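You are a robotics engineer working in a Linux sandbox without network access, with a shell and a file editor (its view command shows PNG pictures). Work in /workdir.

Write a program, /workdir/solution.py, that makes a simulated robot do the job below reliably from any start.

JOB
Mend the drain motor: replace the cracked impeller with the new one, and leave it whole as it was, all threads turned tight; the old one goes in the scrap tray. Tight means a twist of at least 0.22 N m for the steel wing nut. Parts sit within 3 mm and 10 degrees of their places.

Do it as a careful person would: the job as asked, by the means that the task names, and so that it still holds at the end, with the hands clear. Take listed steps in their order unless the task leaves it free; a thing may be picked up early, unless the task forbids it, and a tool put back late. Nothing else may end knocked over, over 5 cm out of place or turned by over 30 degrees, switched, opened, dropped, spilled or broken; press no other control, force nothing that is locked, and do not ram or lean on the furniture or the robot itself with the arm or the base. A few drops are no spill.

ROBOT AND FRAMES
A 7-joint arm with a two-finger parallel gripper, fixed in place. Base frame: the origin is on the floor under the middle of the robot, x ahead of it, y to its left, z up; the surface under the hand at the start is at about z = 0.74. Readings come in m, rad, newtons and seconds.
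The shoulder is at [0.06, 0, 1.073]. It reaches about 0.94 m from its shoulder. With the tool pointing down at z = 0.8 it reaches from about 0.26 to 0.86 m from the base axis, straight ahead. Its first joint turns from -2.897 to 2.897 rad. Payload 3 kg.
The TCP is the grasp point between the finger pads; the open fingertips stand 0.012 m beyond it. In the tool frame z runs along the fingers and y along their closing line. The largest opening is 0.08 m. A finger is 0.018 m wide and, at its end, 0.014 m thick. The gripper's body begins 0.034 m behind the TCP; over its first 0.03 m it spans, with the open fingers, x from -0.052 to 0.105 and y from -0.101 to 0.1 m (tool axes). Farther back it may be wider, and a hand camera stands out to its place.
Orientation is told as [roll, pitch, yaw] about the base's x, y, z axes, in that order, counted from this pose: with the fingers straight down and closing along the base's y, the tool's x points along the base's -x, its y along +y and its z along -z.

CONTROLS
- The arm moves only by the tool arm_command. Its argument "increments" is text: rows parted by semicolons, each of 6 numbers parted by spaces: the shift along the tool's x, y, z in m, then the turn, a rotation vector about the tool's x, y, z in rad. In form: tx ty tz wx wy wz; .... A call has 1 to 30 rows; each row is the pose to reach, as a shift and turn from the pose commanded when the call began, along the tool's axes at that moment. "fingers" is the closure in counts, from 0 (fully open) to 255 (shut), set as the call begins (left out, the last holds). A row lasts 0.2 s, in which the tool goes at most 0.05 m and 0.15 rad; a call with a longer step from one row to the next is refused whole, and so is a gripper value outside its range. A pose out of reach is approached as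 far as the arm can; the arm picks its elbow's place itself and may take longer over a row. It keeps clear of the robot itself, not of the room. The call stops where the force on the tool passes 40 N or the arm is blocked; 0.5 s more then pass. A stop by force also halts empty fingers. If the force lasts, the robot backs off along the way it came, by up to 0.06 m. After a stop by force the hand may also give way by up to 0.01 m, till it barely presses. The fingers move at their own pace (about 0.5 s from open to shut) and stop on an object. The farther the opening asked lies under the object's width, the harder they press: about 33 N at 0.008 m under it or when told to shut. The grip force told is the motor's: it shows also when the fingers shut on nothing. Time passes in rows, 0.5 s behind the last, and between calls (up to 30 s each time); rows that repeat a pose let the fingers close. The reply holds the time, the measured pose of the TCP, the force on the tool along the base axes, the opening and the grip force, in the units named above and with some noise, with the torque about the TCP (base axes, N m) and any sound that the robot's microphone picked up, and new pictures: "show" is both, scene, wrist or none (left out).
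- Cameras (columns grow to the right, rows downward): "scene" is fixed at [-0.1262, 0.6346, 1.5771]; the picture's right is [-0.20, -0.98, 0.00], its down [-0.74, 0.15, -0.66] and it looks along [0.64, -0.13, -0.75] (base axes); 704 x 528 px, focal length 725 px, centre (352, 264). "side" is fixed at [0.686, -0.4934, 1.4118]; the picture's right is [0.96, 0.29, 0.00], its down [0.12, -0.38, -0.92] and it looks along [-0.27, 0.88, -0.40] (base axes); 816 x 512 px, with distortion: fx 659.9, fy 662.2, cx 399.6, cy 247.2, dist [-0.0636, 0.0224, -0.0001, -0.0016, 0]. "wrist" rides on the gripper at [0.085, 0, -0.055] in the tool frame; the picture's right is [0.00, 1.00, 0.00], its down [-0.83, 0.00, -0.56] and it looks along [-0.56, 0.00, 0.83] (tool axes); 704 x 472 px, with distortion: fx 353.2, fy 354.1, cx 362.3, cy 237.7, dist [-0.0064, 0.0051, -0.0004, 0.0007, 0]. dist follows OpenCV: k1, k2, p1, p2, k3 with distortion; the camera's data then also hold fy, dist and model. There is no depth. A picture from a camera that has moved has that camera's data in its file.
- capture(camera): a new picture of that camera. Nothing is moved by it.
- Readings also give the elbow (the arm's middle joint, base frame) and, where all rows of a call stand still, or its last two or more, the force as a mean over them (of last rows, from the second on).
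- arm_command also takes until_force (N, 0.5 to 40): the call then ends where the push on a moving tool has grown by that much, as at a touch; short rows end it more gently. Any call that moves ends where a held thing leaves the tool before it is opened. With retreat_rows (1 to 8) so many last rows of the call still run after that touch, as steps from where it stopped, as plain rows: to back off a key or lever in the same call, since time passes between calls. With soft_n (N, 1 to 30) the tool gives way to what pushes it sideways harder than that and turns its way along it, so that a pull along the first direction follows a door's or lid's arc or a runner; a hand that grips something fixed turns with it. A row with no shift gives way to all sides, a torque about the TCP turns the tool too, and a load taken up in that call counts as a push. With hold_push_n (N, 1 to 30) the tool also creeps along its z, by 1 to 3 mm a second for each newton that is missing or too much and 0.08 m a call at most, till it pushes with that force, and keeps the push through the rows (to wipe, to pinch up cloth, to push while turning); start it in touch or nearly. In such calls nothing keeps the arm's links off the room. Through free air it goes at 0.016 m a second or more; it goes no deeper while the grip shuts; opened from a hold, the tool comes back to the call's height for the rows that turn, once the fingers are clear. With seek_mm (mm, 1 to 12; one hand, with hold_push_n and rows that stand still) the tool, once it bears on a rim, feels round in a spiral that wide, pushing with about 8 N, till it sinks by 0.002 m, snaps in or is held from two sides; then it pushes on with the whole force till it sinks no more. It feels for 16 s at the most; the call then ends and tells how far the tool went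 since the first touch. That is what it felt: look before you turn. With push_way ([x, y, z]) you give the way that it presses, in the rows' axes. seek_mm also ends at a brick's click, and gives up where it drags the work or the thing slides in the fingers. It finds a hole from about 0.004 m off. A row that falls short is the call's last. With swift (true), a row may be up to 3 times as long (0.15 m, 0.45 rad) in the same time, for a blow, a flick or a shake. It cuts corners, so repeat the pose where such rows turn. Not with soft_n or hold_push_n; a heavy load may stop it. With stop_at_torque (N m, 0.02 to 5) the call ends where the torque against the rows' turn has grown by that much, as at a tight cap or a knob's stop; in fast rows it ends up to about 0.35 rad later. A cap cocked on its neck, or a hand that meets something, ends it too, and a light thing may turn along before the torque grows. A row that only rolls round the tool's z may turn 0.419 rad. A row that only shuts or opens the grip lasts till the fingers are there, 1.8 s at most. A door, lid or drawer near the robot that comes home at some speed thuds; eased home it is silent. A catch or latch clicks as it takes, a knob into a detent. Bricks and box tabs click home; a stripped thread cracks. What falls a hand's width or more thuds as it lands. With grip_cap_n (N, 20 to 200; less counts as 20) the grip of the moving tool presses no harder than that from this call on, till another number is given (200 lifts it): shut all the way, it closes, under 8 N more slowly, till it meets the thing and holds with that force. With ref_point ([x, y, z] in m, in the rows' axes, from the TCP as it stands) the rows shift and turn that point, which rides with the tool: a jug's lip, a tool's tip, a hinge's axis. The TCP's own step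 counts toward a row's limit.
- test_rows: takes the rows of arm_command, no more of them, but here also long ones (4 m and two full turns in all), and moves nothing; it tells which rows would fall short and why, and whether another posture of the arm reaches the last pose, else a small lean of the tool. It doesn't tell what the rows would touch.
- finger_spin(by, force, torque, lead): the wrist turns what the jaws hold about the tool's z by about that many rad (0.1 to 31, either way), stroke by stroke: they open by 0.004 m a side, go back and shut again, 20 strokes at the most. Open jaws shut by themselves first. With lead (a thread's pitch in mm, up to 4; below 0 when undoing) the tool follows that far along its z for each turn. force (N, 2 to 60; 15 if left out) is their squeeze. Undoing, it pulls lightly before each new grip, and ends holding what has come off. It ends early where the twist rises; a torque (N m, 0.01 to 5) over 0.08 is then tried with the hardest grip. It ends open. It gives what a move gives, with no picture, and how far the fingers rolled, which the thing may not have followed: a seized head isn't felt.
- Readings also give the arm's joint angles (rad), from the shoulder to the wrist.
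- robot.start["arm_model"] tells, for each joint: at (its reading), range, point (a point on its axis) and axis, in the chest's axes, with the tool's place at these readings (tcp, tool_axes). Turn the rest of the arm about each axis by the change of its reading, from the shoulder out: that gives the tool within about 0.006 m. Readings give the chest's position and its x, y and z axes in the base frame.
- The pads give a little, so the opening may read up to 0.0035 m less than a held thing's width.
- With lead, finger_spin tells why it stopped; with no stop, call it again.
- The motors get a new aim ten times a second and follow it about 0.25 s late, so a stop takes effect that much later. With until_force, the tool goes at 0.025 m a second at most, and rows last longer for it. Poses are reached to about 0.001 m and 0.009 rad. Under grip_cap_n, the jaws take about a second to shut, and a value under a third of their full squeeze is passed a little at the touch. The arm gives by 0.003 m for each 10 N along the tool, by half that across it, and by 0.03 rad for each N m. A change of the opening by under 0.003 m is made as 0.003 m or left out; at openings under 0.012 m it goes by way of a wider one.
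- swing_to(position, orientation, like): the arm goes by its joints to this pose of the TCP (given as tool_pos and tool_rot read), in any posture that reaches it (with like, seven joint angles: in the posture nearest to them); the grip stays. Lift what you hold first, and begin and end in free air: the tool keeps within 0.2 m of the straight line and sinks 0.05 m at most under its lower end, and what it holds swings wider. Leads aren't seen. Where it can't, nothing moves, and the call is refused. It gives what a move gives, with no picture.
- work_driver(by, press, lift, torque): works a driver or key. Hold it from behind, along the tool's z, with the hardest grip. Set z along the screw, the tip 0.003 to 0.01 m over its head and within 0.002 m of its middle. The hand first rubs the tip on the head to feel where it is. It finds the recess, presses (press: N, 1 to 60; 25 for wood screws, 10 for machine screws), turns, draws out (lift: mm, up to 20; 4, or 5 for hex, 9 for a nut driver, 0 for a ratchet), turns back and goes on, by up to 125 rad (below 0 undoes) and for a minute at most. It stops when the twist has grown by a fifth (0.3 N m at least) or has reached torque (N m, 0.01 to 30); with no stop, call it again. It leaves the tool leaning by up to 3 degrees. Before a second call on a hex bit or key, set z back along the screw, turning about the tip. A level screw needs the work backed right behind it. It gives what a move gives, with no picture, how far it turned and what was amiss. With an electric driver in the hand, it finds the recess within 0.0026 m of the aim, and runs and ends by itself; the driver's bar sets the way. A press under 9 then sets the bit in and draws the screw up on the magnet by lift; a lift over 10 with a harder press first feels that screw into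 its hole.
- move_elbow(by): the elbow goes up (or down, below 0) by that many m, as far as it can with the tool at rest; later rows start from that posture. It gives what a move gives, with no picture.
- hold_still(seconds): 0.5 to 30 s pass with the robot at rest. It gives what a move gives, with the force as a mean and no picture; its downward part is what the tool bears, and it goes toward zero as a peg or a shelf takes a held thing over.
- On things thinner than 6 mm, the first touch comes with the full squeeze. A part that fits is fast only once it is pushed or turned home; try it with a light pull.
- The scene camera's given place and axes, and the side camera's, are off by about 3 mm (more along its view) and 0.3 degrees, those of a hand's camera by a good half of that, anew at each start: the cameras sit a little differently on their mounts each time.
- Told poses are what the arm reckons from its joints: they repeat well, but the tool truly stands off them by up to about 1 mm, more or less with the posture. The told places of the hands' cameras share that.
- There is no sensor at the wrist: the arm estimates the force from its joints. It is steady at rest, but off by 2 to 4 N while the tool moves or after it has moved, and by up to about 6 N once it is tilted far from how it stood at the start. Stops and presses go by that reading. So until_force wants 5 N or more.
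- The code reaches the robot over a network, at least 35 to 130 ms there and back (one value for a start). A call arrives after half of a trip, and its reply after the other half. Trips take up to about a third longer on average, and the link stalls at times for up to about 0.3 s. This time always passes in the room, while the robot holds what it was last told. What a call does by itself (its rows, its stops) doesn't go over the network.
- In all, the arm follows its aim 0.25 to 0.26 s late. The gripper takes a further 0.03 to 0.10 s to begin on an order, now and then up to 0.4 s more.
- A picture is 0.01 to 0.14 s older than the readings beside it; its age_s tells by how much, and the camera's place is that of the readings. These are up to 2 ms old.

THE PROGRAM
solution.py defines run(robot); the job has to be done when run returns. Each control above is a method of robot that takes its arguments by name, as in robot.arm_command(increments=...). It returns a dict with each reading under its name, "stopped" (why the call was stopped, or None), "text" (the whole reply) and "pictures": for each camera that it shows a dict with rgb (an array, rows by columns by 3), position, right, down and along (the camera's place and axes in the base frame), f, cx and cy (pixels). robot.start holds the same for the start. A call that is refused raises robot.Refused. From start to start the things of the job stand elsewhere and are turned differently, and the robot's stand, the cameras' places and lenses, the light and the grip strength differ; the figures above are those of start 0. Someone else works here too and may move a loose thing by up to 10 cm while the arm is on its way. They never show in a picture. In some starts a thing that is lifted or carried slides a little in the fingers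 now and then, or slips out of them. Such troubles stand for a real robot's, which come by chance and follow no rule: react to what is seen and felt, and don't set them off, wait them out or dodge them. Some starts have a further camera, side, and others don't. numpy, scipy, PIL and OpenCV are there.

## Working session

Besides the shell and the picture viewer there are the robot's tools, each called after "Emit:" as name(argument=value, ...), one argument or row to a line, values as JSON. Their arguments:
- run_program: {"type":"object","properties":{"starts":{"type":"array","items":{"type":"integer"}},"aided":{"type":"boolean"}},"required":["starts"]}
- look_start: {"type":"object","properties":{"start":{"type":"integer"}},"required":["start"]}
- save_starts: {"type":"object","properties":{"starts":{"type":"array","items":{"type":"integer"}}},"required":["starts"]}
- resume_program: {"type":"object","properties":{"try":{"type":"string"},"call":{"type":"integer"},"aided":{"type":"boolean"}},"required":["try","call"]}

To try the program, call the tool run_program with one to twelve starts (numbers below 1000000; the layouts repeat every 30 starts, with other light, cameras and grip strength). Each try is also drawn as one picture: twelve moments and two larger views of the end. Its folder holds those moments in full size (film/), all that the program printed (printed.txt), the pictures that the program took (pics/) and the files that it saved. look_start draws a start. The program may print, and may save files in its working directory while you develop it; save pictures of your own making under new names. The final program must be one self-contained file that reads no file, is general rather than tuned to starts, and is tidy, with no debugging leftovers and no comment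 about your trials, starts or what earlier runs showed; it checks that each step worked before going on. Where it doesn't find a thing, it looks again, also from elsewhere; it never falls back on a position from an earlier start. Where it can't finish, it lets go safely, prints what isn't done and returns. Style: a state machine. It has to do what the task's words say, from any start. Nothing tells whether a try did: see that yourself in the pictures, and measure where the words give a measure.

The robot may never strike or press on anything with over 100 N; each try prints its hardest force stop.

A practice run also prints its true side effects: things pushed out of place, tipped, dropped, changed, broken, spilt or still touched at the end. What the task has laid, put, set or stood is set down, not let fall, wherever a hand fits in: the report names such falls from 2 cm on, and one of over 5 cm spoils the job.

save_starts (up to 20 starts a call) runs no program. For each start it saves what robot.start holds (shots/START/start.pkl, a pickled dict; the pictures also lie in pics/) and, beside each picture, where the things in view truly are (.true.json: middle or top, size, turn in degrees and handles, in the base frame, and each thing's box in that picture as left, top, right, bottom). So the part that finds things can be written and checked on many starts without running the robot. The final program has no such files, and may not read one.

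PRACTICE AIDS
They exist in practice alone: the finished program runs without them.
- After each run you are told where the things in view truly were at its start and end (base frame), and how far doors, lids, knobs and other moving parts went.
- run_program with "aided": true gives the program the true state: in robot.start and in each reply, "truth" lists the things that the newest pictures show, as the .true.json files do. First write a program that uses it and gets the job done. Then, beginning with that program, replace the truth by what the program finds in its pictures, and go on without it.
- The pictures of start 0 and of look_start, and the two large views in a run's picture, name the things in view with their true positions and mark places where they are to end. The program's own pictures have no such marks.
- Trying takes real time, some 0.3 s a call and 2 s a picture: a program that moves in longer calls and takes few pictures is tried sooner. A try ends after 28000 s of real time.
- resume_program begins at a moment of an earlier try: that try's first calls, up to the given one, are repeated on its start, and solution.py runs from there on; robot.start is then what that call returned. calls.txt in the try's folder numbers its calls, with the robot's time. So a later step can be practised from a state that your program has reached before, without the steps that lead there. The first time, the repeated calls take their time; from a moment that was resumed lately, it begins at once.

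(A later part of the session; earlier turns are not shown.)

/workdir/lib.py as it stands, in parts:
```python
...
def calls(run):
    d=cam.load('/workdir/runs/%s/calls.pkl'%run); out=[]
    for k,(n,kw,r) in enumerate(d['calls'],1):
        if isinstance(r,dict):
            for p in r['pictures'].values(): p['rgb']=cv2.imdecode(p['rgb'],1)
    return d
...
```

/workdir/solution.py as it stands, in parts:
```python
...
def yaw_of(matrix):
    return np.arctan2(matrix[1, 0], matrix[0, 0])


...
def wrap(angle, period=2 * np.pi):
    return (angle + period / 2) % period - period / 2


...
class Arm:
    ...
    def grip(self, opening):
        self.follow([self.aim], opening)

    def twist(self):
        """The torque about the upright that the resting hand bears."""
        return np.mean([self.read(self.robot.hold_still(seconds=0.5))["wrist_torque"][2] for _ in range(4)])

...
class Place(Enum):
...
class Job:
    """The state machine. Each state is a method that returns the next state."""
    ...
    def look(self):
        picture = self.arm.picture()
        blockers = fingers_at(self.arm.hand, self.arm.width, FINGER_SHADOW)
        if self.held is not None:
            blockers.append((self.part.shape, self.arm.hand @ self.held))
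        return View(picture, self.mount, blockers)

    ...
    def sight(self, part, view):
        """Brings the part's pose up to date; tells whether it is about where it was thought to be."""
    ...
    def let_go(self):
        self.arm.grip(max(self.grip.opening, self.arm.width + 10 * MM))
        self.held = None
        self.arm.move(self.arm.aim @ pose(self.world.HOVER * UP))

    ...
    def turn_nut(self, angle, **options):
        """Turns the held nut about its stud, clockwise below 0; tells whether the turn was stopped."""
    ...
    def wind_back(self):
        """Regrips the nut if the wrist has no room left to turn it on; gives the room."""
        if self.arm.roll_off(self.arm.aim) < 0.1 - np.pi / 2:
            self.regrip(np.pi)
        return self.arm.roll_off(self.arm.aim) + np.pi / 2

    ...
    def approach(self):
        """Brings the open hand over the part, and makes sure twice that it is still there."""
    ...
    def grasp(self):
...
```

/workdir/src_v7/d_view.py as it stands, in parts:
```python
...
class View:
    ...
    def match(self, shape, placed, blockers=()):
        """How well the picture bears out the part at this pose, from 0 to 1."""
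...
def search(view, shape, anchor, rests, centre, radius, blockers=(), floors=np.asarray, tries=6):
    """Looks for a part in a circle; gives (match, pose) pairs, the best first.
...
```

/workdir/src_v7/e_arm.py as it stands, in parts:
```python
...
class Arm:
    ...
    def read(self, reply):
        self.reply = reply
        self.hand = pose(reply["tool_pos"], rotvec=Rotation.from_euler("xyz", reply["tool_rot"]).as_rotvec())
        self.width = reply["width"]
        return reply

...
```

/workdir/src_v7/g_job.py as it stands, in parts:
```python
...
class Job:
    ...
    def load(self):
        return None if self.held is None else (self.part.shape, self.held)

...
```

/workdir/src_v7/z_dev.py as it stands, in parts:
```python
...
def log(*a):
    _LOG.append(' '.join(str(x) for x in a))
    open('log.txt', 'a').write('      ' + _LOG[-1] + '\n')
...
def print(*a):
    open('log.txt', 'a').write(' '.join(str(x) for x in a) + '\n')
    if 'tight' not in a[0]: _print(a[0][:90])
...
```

```bash
cd /workdir; cat > t46.py <<'E'
import pickle,re,numpy as np,cam
from scipy.spatial.transform import Rotation
F={'033_start103':(126,145),'033_start373':(160,-22),'033_start51':(128,149),'033_start52':(131,142),'033_start53':(81,93),'033_start54':(117,139),'033_start55':(68,90),'033_start56':(75,98),'033_start57':(122,156),'033_start58':(111,127),'033_start59':(126,143),'033_start60':(120,126),
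'031_start41':(137,156),'031_start319':(121,146),'031_start302':(130,148),'031_start310':(137,-39),'031_start332':(130,140),'031_start105':(116,131),'031_start367':(142,133)}
for run,f in F.items():
    d=cam.load(f'runs/{run}/calls.pkl'); L=open(f'runs/{run}/log.txt').read().split('\n')
    y0=-90 if int(run.split('start')[1])%30 in (23,25,26) else -45
    for k,name in enumerate(('left','right')):
        i=max(n for n,l in enumerate(L) if f'engage {name}' in l); c=int(re.search(r'#(\d+)',L[i]).group(1))
        e=next(n for n in range(i,len(L)) if 'is tight' in L[n])
        turns=[float(l.split()[1]) for l in L[i:e] if l.strip().startswith('turn')]
        tw=[float(l.split()[1]) for l in L[i:e] if l.strip().startswith('twist')]
        r=d['calls'][c-1][2]; hy=np.degrees(r['tool_rot'][2])
        seek=any('it sank' in l for l in L[i-8:i])
        print(run,name,'on %.0f'%hy,'final %.0f'%f[k],'vs start %.0f'%((f[k]-y0+90)%180-90),'vs on %.0f'%((f[k]-hy+90)%180-90),'turned %.0f'%np.degrees(sum(turns)),L[e][-9:],tw,'seek'*seek)
E
python3 t46.py
```

```text
033_start103 left on -140 final 126 vs start -9 vs on 86 turned -2289 0.77 N m. [0.24, 0.18, 0.3, 0.38, 0.39, 0.58, 0.73] 
033_start103 right on -147 final 145 vs start 10 vs on -68 turned -2261 0.74 N m. [0.19, 0.26, 0.31, 0.42, 0.53, 0.58, 0.74] 
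033_start373 left on -139 final 160 vs start 25 vs on -61 turned -2253 0.47 N m. [0.6] 
033_start373 right on -147 final -22 vs start 23 vs on -55 turned -2248 0.62 N m. [0.48, 0.55, 0.69, 0.79] 
033_start51 left on -150 final 128 vs start -7 vs on -82 turned -2275 0.55 N m. [0.19, 0.16, 0.17, 0.36, 0.39, 0.55, 0.6, 0.64] 
033_start51 right on -160 final 149 vs start 14 vs on -51 turned -2243 0.64 N m. [0.23, 0.14, 0.3, 0.32, 0.45, 0.55, 0.54, 0.76] 
033_start52 left on -147 final 131 vs start -4 vs on -82 turned -2273 0.63 N m. [0.09, 0.16, 0.26, 0.39, 0.6] 
033_start52 right on -155 final 142 vs start 7 vs on -63 turned -2255 0.73 N m. [0.2, 0.32, 0.39, 0.48, 0.68] 
033_start53 left on 160 final 81 vs start -9 vs on -79 turned -2272 0.61 N m. [0.41, 0.58, 0.66] 
033_start53 right on 150 final 93 vs start 3 vs on -57 turned -2251 0.66 N m. [0.22, 0.12, 0.28, 0.46, 0.6] 
033_start54 left on -154 final 117 vs start -18 vs on -89 turned -2282 0.82 N m. [0.18, 0.1, 0.32, 0.12, 0.26, 0.5, 0.57, 0.51, 0.88] 
033_start54 right on -165 final 139 vs start 4 vs on -56 turned -2248 0.68 N m. [0.12, 0.33, -0.05, 0.48, 0.59, 0.55, 0.65] 
033_start55 left on 164 final 68 vs start -22 vs on 84 turned -2289 0.76 N m. [0.23, 0.5, 0.42, 0.49, 0.77] 
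033_start55 right on 155 final 90 vs start 0 vs on -65 turned -2257 0.85 N m. [0.2, 0.46, 0.52, 0.53, 0.75] 
033_start56 left on 168 final 75 vs start -15 vs on 87 turned -2286 0.75 N m. [0.46, 0.56, 0.51, 0.6, 0.81] 
033_start56 right on 159 final 98 vs start 8 vs on -61 turned -2253 0.62 N m. [0.29, 0.35, 0.52, 0.52, 0.63] 
033_start57 left on -151 final 122 vs start -13 vs on -87 turned -2279 0.68 N m. [0.45, 0.53, 0.55, 0.64] 
033_start57 right on -159 final 156 vs start 21 vs on -45 turned -2237 0.55 N m. [-0.03, 0.02, -0.06, 0.11, 0.24, 0.19, 0.18, 0.11, 0.26, 0.41, 0.44, 0.63] 
033_start58 left on -159 final 111 vs start -24 vs on 90 turned -2282 0.63 N m. [0.14, 0.33, 0.4, 0.46, 0.52, 0.62] 
033_start58 right on -171 final 127 vs start -8 vs on -62 turned -2255 0.79 N m. [0.43, 0.23, 0.45, 0.52, 0.69] 
033_start59 left on -158 final 126 vs start -9 vs on -76 turned -2268 0.59 N m. [0.24, 0.39, 0.46, 0.68] seek
033_start59 right on -167 final 143 vs start 8 vs on -50 turned -2243 0.56 N m. [0.48, 0.56, 0.63] 
033_start60 left on -158 final 120 vs start -15 vs on -82 turned -2274 0.73 N m. [0.1, 0.25, 0.25, 0.37, 0.64] 
033_start60 right on -167 final 126 vs start -9 vs on -67 turned -2260 1.00 N m. [0.08, 0.21, 0.33, 0.54, 0.47, 0.73] 
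031_start41 left on -145 final 137 vs start 2 vs on -78 turned -2269 0.55 N m. [0.16, 0.33, 0.26, 0.58, 0.68] 
031_start41 right on -154 final 156 vs start 21 vs on -50 turned -2242 0.52 N m. [0.47, 0.49, 0.72] 
031_start319 left on -151 final 121 vs start -14 vs on -88 turned -2280 0.66 N m. [0.32, 0.39, 0.31, 0.47, 0.56, 0.68] 
031_start319 right on -159 final 146 vs start 11 vs on -55 turned -2247 0.65 N m. [0.34, 0.38, 0.43, 0.62] 
031_start302 left on -142 final 130 vs start -5 vs on -88 turned -2282 0.72 N m. [0.34, 0.37, 0.42, 0.43, 0.66] 
031_start302 right on -151 final 148 vs start 13 vs on -61 turned -2255 0.85 N m. [0.31, 0.39, 0.51, 0.54, 0.72] 
031_start310 left on -143 final 137 vs start 2 vs on -80 turned -2272 0.65 N m. [0.18, 0.09, -0.01, 0.15, 0.3, 0.42, 0.49, 0.73] 
031_start310 right on -154 final -39 vs start 6 vs on -65 turned -2258 0.75 N m. [0.3, 0.55, 0.55, 0.6, 0.82] seek
031_start332 left on -142 final 130 vs start -5 vs on -88 turned -2280 0.77 N m. [-0.14, 0.06, 0.22, 0.32, 0.23, 0.46, 0.84] 
031_start332 right on -152 final 140 vs start 5 vs on -68 turned -2267 0.58 N m. [0.02, 0.17, -0.27, -0.15, 0.05, 0.04, 0.32, 0.36, 0.46, 0.57, 0.52, 0.72] seek
031_start105 left on -148 final 116 vs start -19 vs on 84 turned -2289 0.83 N m. [-0.02, -0.05, -0.18, 0.06, 0.08, 0.23, 0.26, 0.48, 0.52, 0.64] 
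031_start105 right on -157 final 131 vs start -4 vs on -72 turned -2264 0.85 N m. [0.02, -0.1, -0.11, 0.09, 0.22, 0.32, 0.38, 0.4, 0.47, 0.72] 
031_start367 left on -151 final 142 vs start 7 vs on -67 turned -2259 0.55 N m. [0.02, -0.01, -0.14, -0.05, 0.04, 0.03, 0.42, 0.27, 0.62] 
031_start367 right on -160 final 133 vs start -2 vs on -67 turned -2260 0.65 N m. [0.2, 0.12, 0.13, -0.02, 0.24, 0.33, 0.34, 0.54, 0.55, 0.6, 0.87] 
```

```bash
cd /workdir; python3 - <<'E'
import glob,re
for f in sorted(glob.glob('runs/0[123][0-9]_start*/log.txt')):
    if f[5:8] not in ('019','022','031','033'): continue
    st=''
    for l in open(f):
        if re.match(r' *\d+\.\d s',l): st=' '.join(l.split()[2:6])
        m=re.match(r' *sight (.*?) \[(.*?)\] \[(.*?)\] (\S+)',l)
        if m:
            d=[float(x) for x in m[3].split()]; ms=[float(x) for x in m[2].split(',')]
            if max(map(abs,d))>4 or max(ms)<0.52: print(f[5:-8],st,'|',l.strip()[:110])
E
```

```text
019_start0 approach left wing nut | sight left wing nut [0.32, 0.41, 0.67] [-27.5  -8.9] 6.8
019_start10 approach new impeller #205 | sight new impeller [0.01, 0.79] [-76.  14.] -3.5
019_start10 approach new impeller #315 | sight new impeller [0.21, 0.48] [ 4.6 -6.2] -75.7
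019_start10 approach new impeller #338 | sight new impeller [0.28, 0.46] [ 4.2 -5.2] -77.6
019_start10 approach new impeller #666 | sight new impeller [0.22, 0.48] [ 4.9 -6.3] -75.5
019_start10 approach new impeller #707 | sight new impeller [0.23, 0.3] [12.1  1.8] 1.3
019_start10 approach new impeller #749 | sight new impeller [0.21, 0.28] [-4.4 -2.2] 178.3
019_start11 approach cracked impeller #234 | sight cracked impeller [0.46, 0.45] [-0.6 -1.2] 2.1
019_start11 approach cracked impeller #234 | sight cracked impeller [0.36, 0.41] [0.5 1.2] 14.1
019_start11 approach cracked impeller #285 | sight cracked impeller [0.42, 0.48] [ 2.6 -2.4] 11.1
019_start11 approach cracked impeller #285 | sight cracked impeller [0.38, 0.46] [-3.1  3.2] 0.0
019_start11 scrap cracked impeller #309 | sight scrap tray [0.77, 0.81] [-1.  -4.5] -0.3
019_start11 confirm cracked impeller #323 | sight cracked impeller [0.15, 0.39] [-4.   1.8] -105.4
019_start11 confirm new impeller #479 | sight new impeller [0.24, 0.31, 0.39] [ -35.7 -132.4] 34.1
019_start11 confirm new impeller #507 | sight new impeller [0.39, 0.72] [4.2 1.4] 10.2
019_start3 confirm right wing nut | sight right wing nut [0.45, 0.77] [ 5.4 -2.5] -3.7
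019_start3 confirm right wing nut | sight right wing nut [0.33, 0.79] [-6.5 -0.5] -1.4
019_start3 approach left wing nut | sight left wing nut [0.33, 0.39, 0.8] [-60.5  74. ] -4.5
019_start4 approach cracked impeller #218 | sight cracked impeller [0.33, 0.37] [-1.9  7.8] 0.6
019_start4 approach cracked impeller #232 | sight cracked impeller [0.34, 0.51] [12.  14.3] 0.3
019_start4 approach cracked impeller #246 | sight cracked impeller [0.32, 0.36] [-13.   21.4] -3.5
019_start4 approach cracked impeller #260 | sight cracked impeller [0.38, 0.35] [ 6.5 -5.5] -1.2
019_start4 approach cracked impeller #274 | sight cracked impeller [0.27, 0.34] [-17.9   9.2] -129.9
019_start4 approach cracked impeller #312 | sight cracked impeller [0.3, 0.37] [ 2.5 -6. ] 3.9
019_start4 approach cracked impeller #327 | sight cracked impeller [0.35, 0.34] [ 3.7 -5.3] -1.2
019_start4 approach cracked impeller #341 | sight cracked impeller [0.3, 0.41] [0.7 5.5] 1.2
019_start4 approach cracked impeller #355 | sight cracked impeller [0.29, 0.35] [-8.7  6.2] -2.3
019_start4 approach cracked impeller #369 | sight cracked impeller [0.34, 0.36] [-3.5  9.2] -5.6
019_start4 approach cracked impeller #407 | sight cracked impeller [0.21, 0.32] [-8.2  7.3] 178.6
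019_start4 approach cracked impeller #422 | sight cracked impeller [0.33, 0.38] [0.6 3.8] -0.1
019_start4 approach cracked impeller #436 | sight cracked impeller [0.28, 0.33] [  9.3 -12.3] -2.5
019_start5 approach cracked impeller #349 | sight cracked impeller [0.35, 0.39] [ 3.8 -3.6] -7.4
019_start5 approach cracked impeller #388 | sight cracked impeller [0.38, 0.44] [ 0.5 -5.9] -34.5
019_start5 approach cracked impeller #426 | sight cracked impeller [0.32, 0.41] [14.3  4.5] 13.1
019_start6 approach cover #225 | sight cover [0.13, 0.31] [ -3.3 -25.6] 76.3
019_start6 approach cover #337 | sight cover [0.11, 0.32] [-12.8  -7.3] 72.3
019_start6 approach cover #378 | sight cover [0.31, 0.37] [0.4 8.1] -98.2
019_start6 approach cover #454 | sight cover [0.09, 0.21] [-21.5  -3.4] 127.5
019_start7 approach cracked impeller #211 | sight cracked impeller [0.36, 0.45] [7.3 0.6] -2.0
019_start7 approach cracked impeller #225 | sight cracked impeller [0.39, 0.44] [11.9 -4.5] -2.2
019_start7 approach cracked impeller #239 | sight cracked impeller [0.33, 0.42] [0.4 6.3] -2.5
019_start7 approach cracked impeller #253 | sight cracked impeller [0.41, 0.49] [9.3 6.6] 8.2
019_start7 approach cracked impeller #267 | sight cracked impeller [0.35, 0.37] [  6.4 -13.1] 135.1
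019_start7 approach cracked impeller #281 | sight cracked impeller [0.4, 0.48] [8.4 7.1] 8.4
019_start7 approach cracked impeller #295 | sight cracked impeller [0.41, 0.51] [3.9 8.3] 6.4
019_start7 approach cracked impeller #309 | sight cracked impeller [0.4, 0.5] [-3.9 23.7] 0.4
019_start7 approach cracked impeller #323 | sight cracked impeller [0.4, 0.47] [-2.1 11.6] -11.2
019_start7 approach cracked impeller #337 | sight cracked impeller [0.4, 0.51] [-1.6 17.2] 11.4
019_start7 approach cracked impeller #375 | sight cracked impeller [0.37, 0.49] [-8.9 17.3] 11.1
019_start7 approach cracked impeller #395 | sight cracked impeller [0.44, 0.49] [-5.8 11. ] 1.6
019_start7 approach cracked impeller #435 | sight cracked impeller [0.27, 0.41] [ -5.5 -15.2] -6.6
019_start7 approach cracked impeller #450 | sight cracked impeller [0.34, 0.55] [13.8  4.7] -0.1
019_start7 approach cracked impeller #464 | sight cracked impeller [0.41, 0.45] [-3.2 11.5] 1.7
019_start7 approach cracked impeller #478 | sight cracked impeller [0.4, 0.48] [6.9 7.2] 10.2
019_start7 approach cracked impeller #492 | sight cracked impeller [0.37, 0.52] [-3.7 19.9] 8.2
019_start8 confirm left wing nut | sight left wing nut [0.44, 0.47] [-8.  -1.1] -12.4
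019_start8 confirm left wing nut | sight left wing nut [0.76, 0.76] [ 2.7 -5.7] -1.5
019_start9 approach cracked impeller #292 | sight cracked impeller [0.42, 0.43] [10.6  2.2] -13.3
022_start42 approach new impeller #210 | sight new impeller [0.02, 0.79] [-54.1  33.9] 3.9
022_start45 approach left wing nut | sight left wing nut [0.33, 0.37, 0.73] [37.5 81.3] -4.4
022_start46 confirm left wing nut | sight left wing nut [0.33, 0.35, 0.36] [-61.2 120.3] 30.3
022_start46 confirm left wing nut | sight left wing nut [0.3, 0.73] [-8.1  2.2] 0.0
031_start302 approach left wing nut | sight left wing nut [0.18, 0.26, 0.8] [-66.8   6.6] 6.2
031_start310 confirm right wing nut | sight right wing nut [0.57, 0.59, 0.62] [-124.6  -71.1] 8.7
031_start310 approach right wing nut | sight right wing nut [0.29, 0.41, 0.54] [-108.6   22.7] -9.4
033_start103 approach cover #233 cpu | sight cover [0.12, 0.18, 0.84] [45.4 70.5] 177.9
033_start373 confirm left wing nut | sight left wing nut [0.69, 0.69] [4.5 1.8] -2.5
033_start53 approach right wing nut | sight right wing nut [0.32, 0.38, 0.78] [-56.8   6.4] 0.1
033_start54 approach left wing nut | sight left wing nut [0.13, 0.23, 0.46] [  41.3 -113.8] -40.5
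033_start57 approach left wing nut | sight left wing nut [0.24, 0.38, 0.52] [-74.8 -47.1] -41.7
033_start58 confirm cracked impeller #212 | sight scrap tray [0.69, 0.74] [-6.7  2.9] 0.1
033_start58 approach new impeller #213 | sight new impeller [0.02, 0.77] [ 26.5 -68.2] -5.2
033_start58 inspect #468 cpu 61 | sight scrap tray [0.76, 0.9] [ 6.6 -5.3] -0.0
033_start60 approach left wing nut | sight left wing nut [0.19, 0.3, 0.73] [  6.6 -77.8] -2.8
```

```bash
cd /workdir; cat > src/y_check.py <<'E'

def _check(self):
    arm, world = self.arm, self.world
    for nut in world.nuts:
        self.part, self.goal = nut, Place.PUMP
        for _ in range(4):
            if self.approach() == self.grasp: break
        y0 = yaw_of(nut.pose)
        self.grasp(); self.wind_back()
        seq = [arm.twist()]
        for _ in range(8):
            self.turn_nut(-0.06); seq.append(arm.twist())
        arm.grip(self.grip.opening); zero = arm.twist()
        nut.place = Place.PUMP; self.let_go(); self.sight(nut, self.look())
        print(nut.name[:5], 'seq', (np.array(seq) - zero).round(2), 'yaw', np.degrees([y0, wrap(yaw_of(nut.pose) - y0, np.pi)]).round())
    raise _Abort
Job.choose = _check
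E
cat src/{a_head,b_geom,c_models,d_view,e_arm,f_plan,g_job,y_check,z_dev}.py > solution.py; python3 -m py_compile solution.py; tail -2 runs/033_start373/calls.txt | cut -c1-200
```

```text
506 975.2 s arm_command
507 976.0 s arm_command
```

Emit:
resume_program(
  try="033_start373",
  call=507,
)

```text
start 373: the program ran to its end; ended at 1146 s after 141 calls; force stops 1, the hardest at 40 N; side effects: none; picture: runs/034_start373/film.png
truly, at the start (base frame, m): new impeller middle [0.383, 0.569, 0.754], turned -137.0 degrees; impeller cover middle [0.144, 0.646, 0.859], turned -45.0 degrees; steel wing nut middle [0.115, 0.699, 0.872], turned -45.0 degrees; steel wing nut middle [0.197, 0.617, 0.872], turned -45.0 degrees; scrap tray top [0.247, 0.489, 0.744], turned 61.0 degrees
truly, at the end (base frame, m): new impeller middle [0.156, 0.658, 0.84], turned -135.0 degrees; impeller cover middle [0.144, 0.647, 0.859], turned -45.0 degrees; steel wing nut middle [0.035, 0.537, 0.75], turned 75.0 degrees; steel wing nut middle [-0.011, 0.611, 0.75], turned 46.0 degrees; cracked impeller middle [0.25, 0.491, 0.758], turned -59.0 degrees; scrap tray top [0.247, 0.489, 0.744], turned 61.0 degrees; scrap tray middle [0.247, 0.489, 0.754], turned 61.0 degrees; drain motor leaflet middle [0.269, 0.855, 0.873], turned -45.0 degrees; feed board middle [0.417, 0.339, 0.746], turned 45.0 degrees
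left 
right
aborted
real 191 cpu 27
```

Emit:
run_program(
  starts=[373,53],
)

```text
start 373: the program ran to its end; ended at 175 s after 133 calls; force stops 0; side effects: none; picture: runs/035_start373/film.png
truly, at the start (base frame, m): new impeller middle [0.383, 0.569, 0.754], turned -137.0 degrees; impeller cover middle [0.144, 0.646, 0.859], turned -45.0 degrees; steel wing nut middle [0.115, 0.699, 0.872], turned -45.0 degrees; steel wing nut middle [0.197, 0.617, 0.872], turned -45.0 degrees; scrap tray top [0.247, 0.489, 0.744], turned 61.0 degrees
truly, at the end (base frame, m): new impeller middle [0.383, 0.569, 0.754], turned -137.0 degrees; impeller cover middle [0.144, 0.646, 0.859], turned -45.0 degrees; steel wing nut middle [0.115, 0.699, 0.872], turned -62.0 degrees; steel wing nut middle [0.197, 0.617, 0.872], turned -59.0 degrees; scrap tray top [0.247, 0.489, 0.744], turned 61.0 degrees; scrap tray middle [0.247, 0.489, 0.754], turned 61.0 degrees; drain motor leaflet middle [0.269, 0.855, 0.873], turned -45.0 degrees; feed board middle [0.417, 0.339, 0.746], turned 45.0 degrees
left 
right
aborted
real 235 cpu 25

start 53: the program ran to its end; ended at 169 s after 130 calls; force stops 0; side effects: none; picture: runs/035_start53/film.png
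truly, at the start (base frame, m): new impeller middle [0.719, 0.229, 0.754], turned 87.0 degrees; impeller cover middle [0.609, 0.205, 0.859], turned -90.0 degrees; steel wing nut middle [0.625, 0.263, 0.872], turned -90.0 degrees; steel wing nut middle [0.625, 0.147, 0.872], turned -90.0 degrees; scrap tray top [0.673, 0.036, 0.744], turned -80.0 degrees
truly, at the end (base frame, m): new impeller middle [0.719, 0.229, 0.754], turned 87.0 degrees; impeller cover middle [0.609, 0.205, 0.859], turned -90.0 degrees; steel wing nut middle [0.625, 0.263, 0.872], turned -107.0 degrees; steel wing nut middle [0.625, 0.147, 0.872], turned -104.0 degrees; scrap tray top [0.673, 0.036, 0.744], turned -80.0 degrees; scrap tray middle [0.673, 0.036, 0.754], turned -80.0 degrees; drain motor leaflet middle [0.879, 0.158, 0.873], turned -87.0 degrees; feed board middle [0.585, -0.205, 0.746], turned 0.0 degrees
left 
right
aborted
real 226 cpu 28
```

```bash
cd /workdir; grep -h seq runs/035_start*/log.txt runs/034_start373/log.txt; sed -n 1,30p runs/034_start373/log.txt | cut -c1-160; grep -n stop: runs/034_start373/log.txt | cut -c1-160; ls runs/034_start373/film; head -3 runs/034_start373/calls.txt
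```

```text
left  seq [-0.12  0.06  0.15  0.3   0.13  0.26  0.16  0.14  0.1 ] yaw [ 45. -18.]
right seq [-0.01  0.07  0.05  0.04 -0.01  0.11 -0.01  0.    0.04] yaw [ 45. -14.]
left  seq [0.08 0.11 0.14 0.08 0.1  0.02 0.08 0.13 0.07] yaw [ -0. -17.]
right seq [0.06 0.11 0.07 0.   0.1  0.06 0.15 0.11 0.07] yaw [ -0. -14.]
left  seq [-0.   -0.12 -0.04  0.05 -0.04  0.2   0.09 -0.12 -0.01] yaw [ 42. -28.]
right seq [-0.02  0.08 -0.05  0.01  0.03  0.12  0.09 -0.03 -0.04] yaw [ 45. -28.]
 966.4 s  find_pump  #0 cpu 1
      #4 pic 
 972.4 s  calibrate  #4 cpu 3
      #6 pic 
      #8 pic 
      #10 pic 
      pump [0.1565 0.6573] 44.83 [-0.9 -2.2 -2.1]
 985.7 s  map_bench  #10 cpu 3
      leaflets [(array([0.126, 0.055]), np.float64(0.0)), (array([ 0.168, -0.533]), np.float64(0.0))]
      map scrap tray 0.91
      map new impeller 0.45
 985.7 s  _check  #10 cpu 19
      grip left wing nut room 14.8 awk 0 w 14 0.0
      #12 pic 
      sight left wing nut [0.32, 0.44] [1.8 9.6] 6.3
      grip left wing nut room 14.8 awk 1.0 w 14 0.0
      #14 pic 
      sight left wing nut [0.35, 0.44] [2.3 9.8] 3.8
      grip left wing nut room 14.8 awk 1.0 w 14 0.0
      #16 pic 
      sight left wing nut [0.49, 0.47] [1.8 1. ] -2.9
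      #18 pic 
      sight left wing nut [0.35, 0.45] [ 7.5 -3.7] 3.2
      grip left wing nut room 14.8 awk 1.0 w 14 0.0
      #21 pic 
      sight left wing nut [0.44, 0.42] [-0.   0.2] -0.9
      #25 stop: stopped in row 1: the force on the tool passed its limit at 40 N (the readings are from after the stop); the c
      turn -0.06 False 0.08 [3.2, 3.2, -0.9] 0.0054 0.0
      turn -0.06 False 0.2 [1.4, -0.2, -1.3] 0.0054 0.0
      turn -0.06 False 0.23 [0.9, -0.5, -0.2] 0.0054 0.0
27:      #25 stop: stopped in row 1: the force on the tool passed its limit at 40 N (the readings are from after the stop); the c
00_0s.png
01_54s.png
02_89s.png
03_135s.png
04_189s.png
05_264s.png
06_375s.png
07_515s.png
08_718s.png
09_841s.png
10_985s.png
11_1146s.png
1 0.8 s arm_command
2 5.2 s swing_to
3 9.5 s swing_to
```

View /workdir/runs/034_start373/film.png

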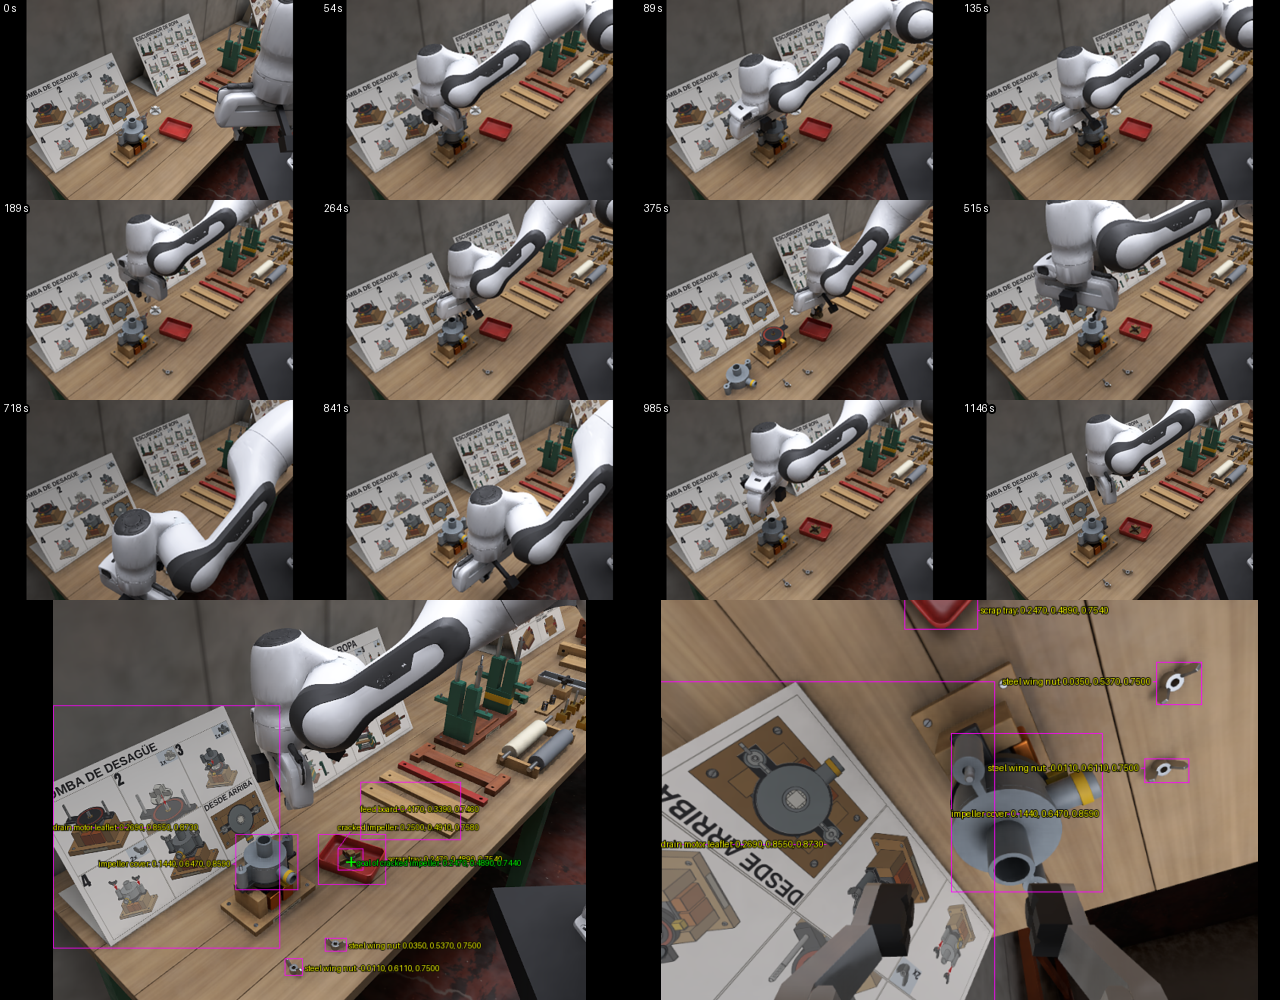

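```bash
cd /workdir; sed -i 's/for _ in range(8):/for _ in range(7):/; s/turn_nut(-0.06)/turn_nut(-0.1)/' src/y_check.py; cat src/{a_head,b_geom,c_models,d_view,e_arm,f_plan,g_job,y_check,z_dev}.py > solution.py; tail -qn1 runs/033_start55/calls.txt runs/033_start51/calls.txt
```

```text
451 878.4 s arm_command
483 902.9 s arm_command
```

Emit:
resume_program(
  try="033_start51",
  call=483,
)

```text
start 51: the program ran to its end; ended at 1071 s after 122 calls; force stops 0; side effects: none; picture: runs/036_start51/film.png
truly, at the start (base frame, m): new impeller middle [0.411, 0.515, 0.754], turned 45.0 degrees; impeller cover middle [0.25, 0.54, 0.859], turned -45.0 degrees; steel wing nut middle [0.221, 0.593, 0.872], turned -45.0 degrees; steel wing nut middle [0.303, 0.511, 0.872], turned -45.0 degrees; scrap tray top [0.32, 0.411, 0.744], turned 49.0 degrees; feed board middle [0.523, 0.233, 0.746], turned 45.0 degrees; feed board middle [0.576, 0.18, 0.746], turned 45.0 degrees
truly, at the end (base frame, m): new impeller middle [0.262, 0.552, 0.84], turned 45.0 degrees; impeller cover middle [0.251, 0.541, 0.859], turned -45.0 degrees; steel wing nut middle [0.221, 0.593, 0.872], turned 122.0 degrees; steel wing nut middle [0.303, 0.511, 0.872], turned 142.0 degrees; cracked impeller middle [0.32, 0.41, 0.758], turned -30.0 degrees; scrap tray top [0.32, 0.411, 0.744], turned 49.0 degrees; scrap tray middle [0.32, 0.411, 0.754], turned 49.0 degrees; drain motor leaflet middle [0.481, 0.695, 0.873], turned -45.0 degrees; feed board middle [0.523, 0.233, 0.746], turned 45.0 degrees
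left 
right
aborted
real 257 cpu 28
```

```bash
cd /workdir && ls && cat mk.sh && wc -l src/* && grep seq runs/036_start51/log.txt | tail -5 | cut -c1-600
```

```text
D.json
__pycache__
a.txt
b.txt
ba.py
base.py
base2.py
cam.py
cov9_old.pkl
cov_nut_8.pkl
cov_nut_9.pkl
dims.py
ds_hold.pkl
ds_nut.pkl
e1.py
e10.py
e11.py
e12.py
e13.py
e14.py
e15.py
e2.py
e3.py
e4.py
e5.py
e6.py
e7.py
e8.py
e9.py
ed.py
lay.py
lib.py
mk.sh
mkds.py
mont.py
o.png
o1
o2
ov.py
pics
prof
r1.txt
r2.txt
r25.txt
r26.txt
r27.txt
r3.txt
r45.txt
replay.py
runs
shc.py
shots
snap.py
snap_020_start25.pkl
snap_020_start26.pkl
snap_020_start27.pkl
snap_021_start102.pkl
snap_021_start106.pkl
snap_021_start107.pkl
sol_dev_v6.py
solution.py
src
src_v1
src_v2
src_v3
src_v4
src_v5
src_v6
src_v7
start0
summ.py
sumr.py
t1.py
t10.py
t11.py
t12.py
t13.py
t14.py
t15.py
t16.py
t17.py
t18.py
t19.py
t2.py
t20.py
t21.py
t22.py
t23.py
t24.py
t25.py
t26.py
t27.py
t28.py
t29.py
t3.py
t30.py
t31.py
t32.py
t33.py
t34.py
t35.py
t36.py
t37.py
t38.py
t39.py
t4.py
t40.py
t41.py
t42.py
t43.py
t44.py
t45.py
t46.py
t5.py
t6.py
t7.py
t8.py
v
wl.py
x.npy
cd /workdir; if [ "$1" = drop ]; then cat src/{a_head,b_geom,c_models,d_view,e_arm,f_plan,g_job,y_drop,z_dev}.py > solution.py; else cat src/{a_head,b_geom,c_models,d_view,e_arm,f_plan,g_job,z_dev}.py > solution.py; fi; python3 -m py_compile solution.py
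   29 src/a_head.py
  193 src/b_geom.py
   84 src/c_models.py
  266 src/d_view.py
  178 src/e_arm.py
  467 src/f_plan.py
  538 src/g_job.py
   16 src/x_probe.py
   25 src/x_survey.py
   17 src/y_check.py
   30 src/y_drop.py
   49 src/z_dev.py
 1892 total
left  seq [-0.04  0.19  0.05  0.08 -0.   -0.05  0.54  0.72] yaw [38. -7.]
right seq [ 0.01  0.13  0.13  0.02 -0.04 -0.17  0.53  0.67] yaw [59. -7.]
```

```bash
cd /workdir && cat src/a_head.py src/b_geom.py src/c_models.py
```

```text
"""Mends the drain motor: swaps its cracked impeller for the new one.

The parts are found by matching edge models of them against camera pictures.
A state machine takes the pump apart, changes the impeller and builds the pump
up again; each state checks its result by sight or by feel.
"""
from contextlib import suppress
from dataclasses import dataclass, replace
from enum import Enum
from functools import cache, partial
from itertools import islice, product, takewhile
from operator import itemgetter

import cv2
import numpy as np
from scipy.spatial import KDTree
from scipy.spatial.transform import Rotation

MM = 0.001
UP = np.array([0.0, 0.0, 1.0])
LEVEL = np.array([1.0, 1.0, 0.0])
BENCH = 0.74
GOOD_MATCH, SURE_MATCH = 0.45, 0.6

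# How far a pose may be off before a fit: shift along and turn about x, y, z.
ON_A_LEVEL = np.array([0.02, 0.02, 0.0, 0.0, 0.0, 0.3])
ANY_WAY = np.array([0.01, 0.01, 0.01, 0.2, 0.2, 0.2])
IN_THE_FINGERS = np.array([0.004, 0.0005, 0.004, 0.01, 0.1, 0.2])
MOUNT_SPREAD = np.array([0.003, 0.003, 0.005, 0.005, 0.005, 0.005])


# ---------------------------------------------------------------- geometry

def pose(position=(0.0, 0.0, 0.0), yaw=0.0, rotvec=None):
    """A 4 x 4 pose from a position and either a yaw or a rotation vector."""
    matrix = np.eye(4)
    matrix[:3, :3] = Rotation.from_rotvec(yaw * UP if rotvec is None else rotvec).as_matrix()
    matrix[:3, 3] = position
    return matrix


def apply(matrix, points):
    return np.asarray(points) @ matrix[:3, :3].T + matrix[:3, 3]


def shifted(matrix, shift):
    return pose(shift) @ matrix


def nudged(matrix, change):
    """The pose shifted by change[:3] and turned in place by change[3:], in base axes."""
    result = pose(rotvec=change[3:]) @ matrix
    result[:3, 3] = matrix[:3, 3] + change[:3]
    return result


def turn_of(matrix):
    return Rotation.from_matrix(matrix[:3, :3]).as_rotvec()


def yaw_of(matrix):
    return np.arctan2(matrix[1, 0], matrix[0, 0])


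def tilt_of(matrix):
    return np.arccos(np.clip(matrix[2, 2], -1, 1))


def apart(first, second):
    """The level distance between two poses."""
    return np.linalg.norm(first[:2, 3] - second[:2, 3])


def turn_between(first, second):
    return np.linalg.norm(turn_of(first @ np.linalg.inv(second)))


def wrap(angle, period=2 * np.pi):
    return (angle + period / 2) % period - period / 2


def unit(vectors):
    return vectors / np.maximum(np.linalg.norm(vectors, axis=-1, keepdims=True), 1e-12)


def grid(centre, radius, step):
    """Level points in a circle round a centre."""
    line = np.arange(-np.floor(radius / step), np.floor(radius / step) + 1) * step
    points = np.stack(np.meshgrid(line, line, [0.0]), axis=-1).reshape(-1, 3)
    return points[np.linalg.norm(points, axis=1) <= radius] + [centre[0], centre[1], 0.0]


def all_round(placed, period=2 * np.pi, step=0.13):
    """The pose turned about the upright through the origin, for all yaws of one period."""
    count = int(np.ceil(period / step))
    return [pose(yaw=period * (number - count // 2) / count) @ placed for number in range(count)]


class Prism:
    """A convex outline drawn out along one axis; lengths are given in mm."""

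    def __init__(self, outline, low, high, axis=2, tint=0, smooth=False, drawn=True):
        outline = np.asarray(outline, float) * MM
        order = np.roll([0, 1, 2], axis + 1)
        count = len(outline)
        bottom = np.c_[outline, np.full(count, low * MM)]
        top = np.c_[outline, np.full(count, high * MM)]
        side = np.roll(outline, -1, axis=0) - outline
        outward = np.c_[unit(np.c_[side[:, 1], -side[:, 0]]), np.zeros(count)]
        caps = np.tile(UP, (count, 1))
        self.corners = np.r_[bottom, top][:, order]
        self.normals = np.r_[outward, [UP, -UP]][:, order]
        self.offsets = np.r_[np.sum(outward * bottom, axis=1), high * MM, -low * MM]
        self.starts = np.r_[top, bottom, bottom][:, order]
        self.ends = np.r_[np.roll(top, -1, axis=0), np.roll(bottom, -1, axis=0), top][:, order]
        self.faces = np.stack([np.r_[outward, outward, outward][:, order],
                               np.r_[caps, -caps, np.roll(outward, 1, axis=0)][:, order]])
        self.sharp = np.r_[np.ones(2 * count, bool), np.full(count, not smooth)]
        self.flat, self.tint, self.drawn = high == low, tint, drawn

    def samples(self, spacing):
        """Points along the edges with their tangents, their two faces and their kind."""
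        edges = np.arange(len(self.starts) // (3 if self.flat else 1))
        along = self.ends - self.starts
        counts = np.maximum(1, np.round(np.linalg.norm(along[edges], axis=1) / spacing)).astype(int)
        index = np.repeat(edges, counts)
        share = np.concatenate([(np.arange(count) + 0.5) / count for count in counts])
        points = self.starts[index] + share[:, None] * along[index]
        inner = points + 0.2 * (self.corners.mean(axis=0) - points)
        return (points, unit(along[index]), self.faces[0, index], self.faces[1, index],
                self.sharp[index], inner, np.full(len(index), self.tint))

    def blocks(self, eye, points):
        """Which of the points, given as columns, this prism hides from the eye."""
        rate = self.normals @ (points - eye[:, None])
        room = self.offsets - 0.25 * MM - self.normals @ eye
        cut = room[:, None] / np.where(np.abs(rate) < 1e-12, 1e-12, rate)
        enter = np.where(rate < 0, cut, 0.0).max(axis=0)
        leave = np.where(rate < 0, 1.0, cut).min(axis=0)
        return enter < np.minimum(leave, 1.0)

    def distance(self, points):
        """A lower bound of the distance of points, given as columns, from the prism; below 0 inside it."""
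        return (self.normals @ points - self.offsets[:, None]).max(axis=0)


def box(x, y, z, **options):
    return Prism([(x[0], y[0]), (x[1], y[0]), (x[1], y[1]), (x[0], y[1])], *z, **options)


def rod(radius, low, high, at=(0, 0), **options):
    angles = np.linspace(0, 2 * np.pi, 32 if radius > 8 else 20, endpoint=False)
    return Prism(at + radius * np.c_[np.cos(angles), np.sin(angles)], low, high, smooth=True, **options)


def disc(radius, height, at=(0, 0), **options):
    return rod(radius, height, height, at, **options)


def mirrored(outline):
    return (np.asarray(outline) * [-1, 1])[::-1]


class Shape:
    """A rigid part made of prisms, with sample points along its edges."""

    def __init__(self, prisms, spacing):
        self.solids = [prism for prism in prisms if not prism.flat]
        drawn = [prism.samples(spacing * MM) for prism in prisms if prism.drawn]
        (self.points, self.tangents, self.left, self.right,
         self.sharp, self.inner, self.tints) = map(np.concatenate, zip(*drawn))
        self.corners = np.concatenate([solid.corners for solid in self.solids])
        frame = np.concatenate([self.corners, *(solid.samples(4 * MM)[0] for solid in self.solids)])
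        self.frame = frame[np.unique(np.round(frame / (3 * MM)), axis=0, return_index=True)[1]]
        self.low, self.high = self.corners.min(axis=0), self.corners.max(axis=0)
        self.centre, self.radius = (self.low + self.high) / 2, np.linalg.norm(self.high - self.low) / 2

    @staticmethod
    def local(placed, points):
        """The points in the part's frame, as columns."""
        return placed[:3, :3].T @ points.T - (placed[:3, 3] @ placed[:3, :3])[:, None]

    def hides(self, placed, eye, points):
        """Which of the points the part hides from the eye."""
        eye, points = self.local(placed, eye[None])[:, 0], self.local(placed, points)
        rays, towards = points - eye[:, None], self.centre - eye
        hidden = towards @ towards - (towards @ rays) ** 2 / np.sum(rays ** 2, axis=0) < self.radius ** 2
        if hidden.any():
            hidden[hidden] = np.any([solid.blocks(eye, points[:, hidden]) for solid in self.solids], axis=0)
        return hidden

    def distance(self, placed, points, limit=0.05):
        """Each point's distance from the part, as far as the limit."""
        points = self.local(placed, points)
        near = np.all((points > self.low[:, None] - limit) & (points < self.high[:, None] + limit), axis=0)
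        result = np.full(len(near), limit)
        if near.any():
            points = points[:, near]
            result[near] = np.minimum(limit, np.min([solid.distance(points) for solid in self.solids], axis=0))
        return result

    def facing_edges(self, placed, eye):
        """Indices of the edge samples that are creases or contours as seen from the eye."""
        towards = apply(np.linalg.inv(placed), eye) - self.points
        left = np.sum(towards * self.left, axis=1) > 0
        right = np.sum(towards * self.right, axis=1) > 0
        return np.flatnonzero(np.where(self.sharp, left | right, left != right))


def gap(movers, obstacles, limit=0.03):
    """The least distance between two lists of (shape, pose), as far as the limit."""
    for (shape, placed), (other, where) in product(movers, obstacles):
        reach = max(limit, 0)
        if np.linalg.norm(apply(placed, shape.centre) - apply(where, other.centre)) < shape.radius + other.radius + reach:
            between = np.linalg.inv(placed) @ where
            limit = min(limit, shape.distance(np.linalg.inv(between), other.frame, reach).min(),
                        other.distance(between, shape.frame, reach).min())
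    return limit


def lowest(things):
    return min(apply(placed, shape.corners)[:, 2].min() for shape, placed in things)


# ------------------------------------------------------------------ models
# The pump's frame has its origin on the bench under the shaft, and x away from the outlet.
# The hand's frame has its origin at the TCP, z up the wrist and x away from the camera.

GREY, RED, YELLOW, BROWN, ANY = 1, 2, 4, 8, 16
SIDES = (1, -1)
PLATE_TOP, STUD_SPACING, STUD_TOP, SHAFT_FOOT, SHAFT_TOP, NUT_SEAT = 84, 58, 132.7, 86, 103.5, 122
BASE_TOP, CRADLE_TOP, THREAD, TRAY_FLOOR = 12.4, 61, 6, 4


def stand_prisms():
    prisms = [box((-48, 48), (-80, 80), (0, BASE_TOP)), box((-38, 33), (-31, 31), (12, 60), drawn=False),
              rod(42, 76, PLATE_TOP), disc(31.8, 84.3), disc(38.2, 84.3), disc(7.2, SHAFT_FOOT),
              box((-3, 3), (-3, 3), (SHAFT_FOOT, SHAFT_TOP)), box((-56, -39), (-7, 7), (77, PLATE_TOP), tint=YELLOW)]
    for side in SIDES:
        prisms += [disc(3.6, 12.9, (37.7, side * 69)), disc(3.6, 12.9, (-37.7, side * 69)),
                   box((-33.4, 33.4), sorted((side * 30.7, side * 54.8)), (BASE_TOP, CRADLE_TOP)),
                   box((-10.4, 10.4), sorted((side * 38, side * 68.2)), (76, PLATE_TOP)),
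                   rod(2.9, PLATE_TOP, STUD_TOP, (0, side * STUD_SPACING))]
    return prisms


def cover_prisms(foot=0):
    top = foot + 37.7
    prisms = [rod(39, foot, top, tint=GREY), rod(14.3, top, foot + 70, tint=GREY), disc(10.9, foot + 70),
              rod(11.1, -70, -36, (0, foot + 18), axis=0), rod(12.1, -64, -56, (0, foot + 18), axis=0, tint=YELLOW)]
    for side in SIDES:
        prisms += [rod(9.9, foot, top, (0, side * STUD_SPACING), tint=GREY), disc(3.7, top, (0, side * STUD_SPACING)),
                   box((-3, 3), sorted((side * 37, side * 50)), (foot, top))]
    return prisms


def nut_prisms():
    wing = [(6.2, 1.7), (12.6, 3.7), (18.9, 12.1), (19.1, 21), (14.2, 21), (5.6, 11)]
    return [rod(7.3, 0, 10.9), disc(3.5, 10.9),
            Prism(wing, -1.4, 1.4, axis=0), Prism(mirrored(wing), -1.4, 1.4, axis=0)]


def impeller_prisms(tint):
    prisms = [rod(26, 0, 2.2, tint=tint), box((-7.2, 7.2), (-7.2, 7.2), (2.2, 28), tint=tint)]
    for side in SIDES:
        span = sorted((side * 7.2, side * 25.8))
        prisms += [box(span, (-1.4, 1.4), (2.2, 14.3)), box((-1.4, 1.4), span, (2.2, 14.3))]
    return prisms


def tray_prisms():
    def rim(half_x, half_y, radius):
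        angles = (np.arange(4)[:, None] + np.linspace(0, 1, 4)).ravel() * np.pi / 2
        corners = np.repeat([(1, 1), (-1, 1), (-1, -1), (1, -1)], 4, axis=0) * [half_x - radius, half_y - radius]
        return Prism(corners + radius * np.c_[np.cos(angles), np.sin(angles)], 27, 27, tint=RED)

    prisms = [rim(58.3, 43.5, 11), box((-58, 58), (-43, 43), (0, TRAY_FLOOR), drawn=False)]
    for side in SIDES:
        prisms += [box(sorted((side * 55, side * 59)), (-44, 44), (0, 26), drawn=False),
                   box((-59, 59), sorted((side * 40, side * 44)), (0, 26), drawn=False)]
    return prisms


def finger_prisms(pad=0):
    return [box((-9 - pad, 9 + pad), (0, 14 + pad), (-12 - pad, 9 + pad)),
            Prism([(0, 9), (15 + pad, 5), (27 + pad, 36), (9, 36)], -10 - pad, 10 + pad, axis=0)]


STAND = Shape(stand_prisms(), 3)
COVER = Shape(cover_prisms(), 3)
PUMP = Shape(stand_prisms() + cover_prisms(PLATE_TOP), 3)
NUT = Shape(nut_prisms(), 1)
OLD_IMPELLER = Shape(impeller_prisms(BROWN), 2)
NEW_IMPELLER = Shape(impeller_prisms(GREY), 2)
TRAY = Shape(tray_prisms(), 3)
LEAFLET = Shape([Prism([(0, 0), (265, 139), (0, 193)], -210, 210, axis=1)], 20)
FINGER = Shape(finger_prisms(), 20)
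FINGER_SHADOW = Shape(finger_prisms(1), 20)
HAND = Shape([box((-21, 21), (-103, 103), (34, 60)), box((-32, 32), (-103, 103), (50, 125)),
              box((30, 52), (-17, 17), (45, 85)), box((-105, -68), (-13, 13), (42, 83)),
              box((-90, -30), (-13, 13), (70, 105)), box((-40, 40), (0, 90), (115, 150)), rod(48, 105, 260)], 20)
WRIST = Shape([rod(55, -90, 90, axis=1)], 20)


def fingers_at(hand, opening, shape=FINGER):
    return [(shape, hand @ pose(yaw=turn) @ pose((0, opening / 2, 0))) for turn in (0, np.pi)]
```

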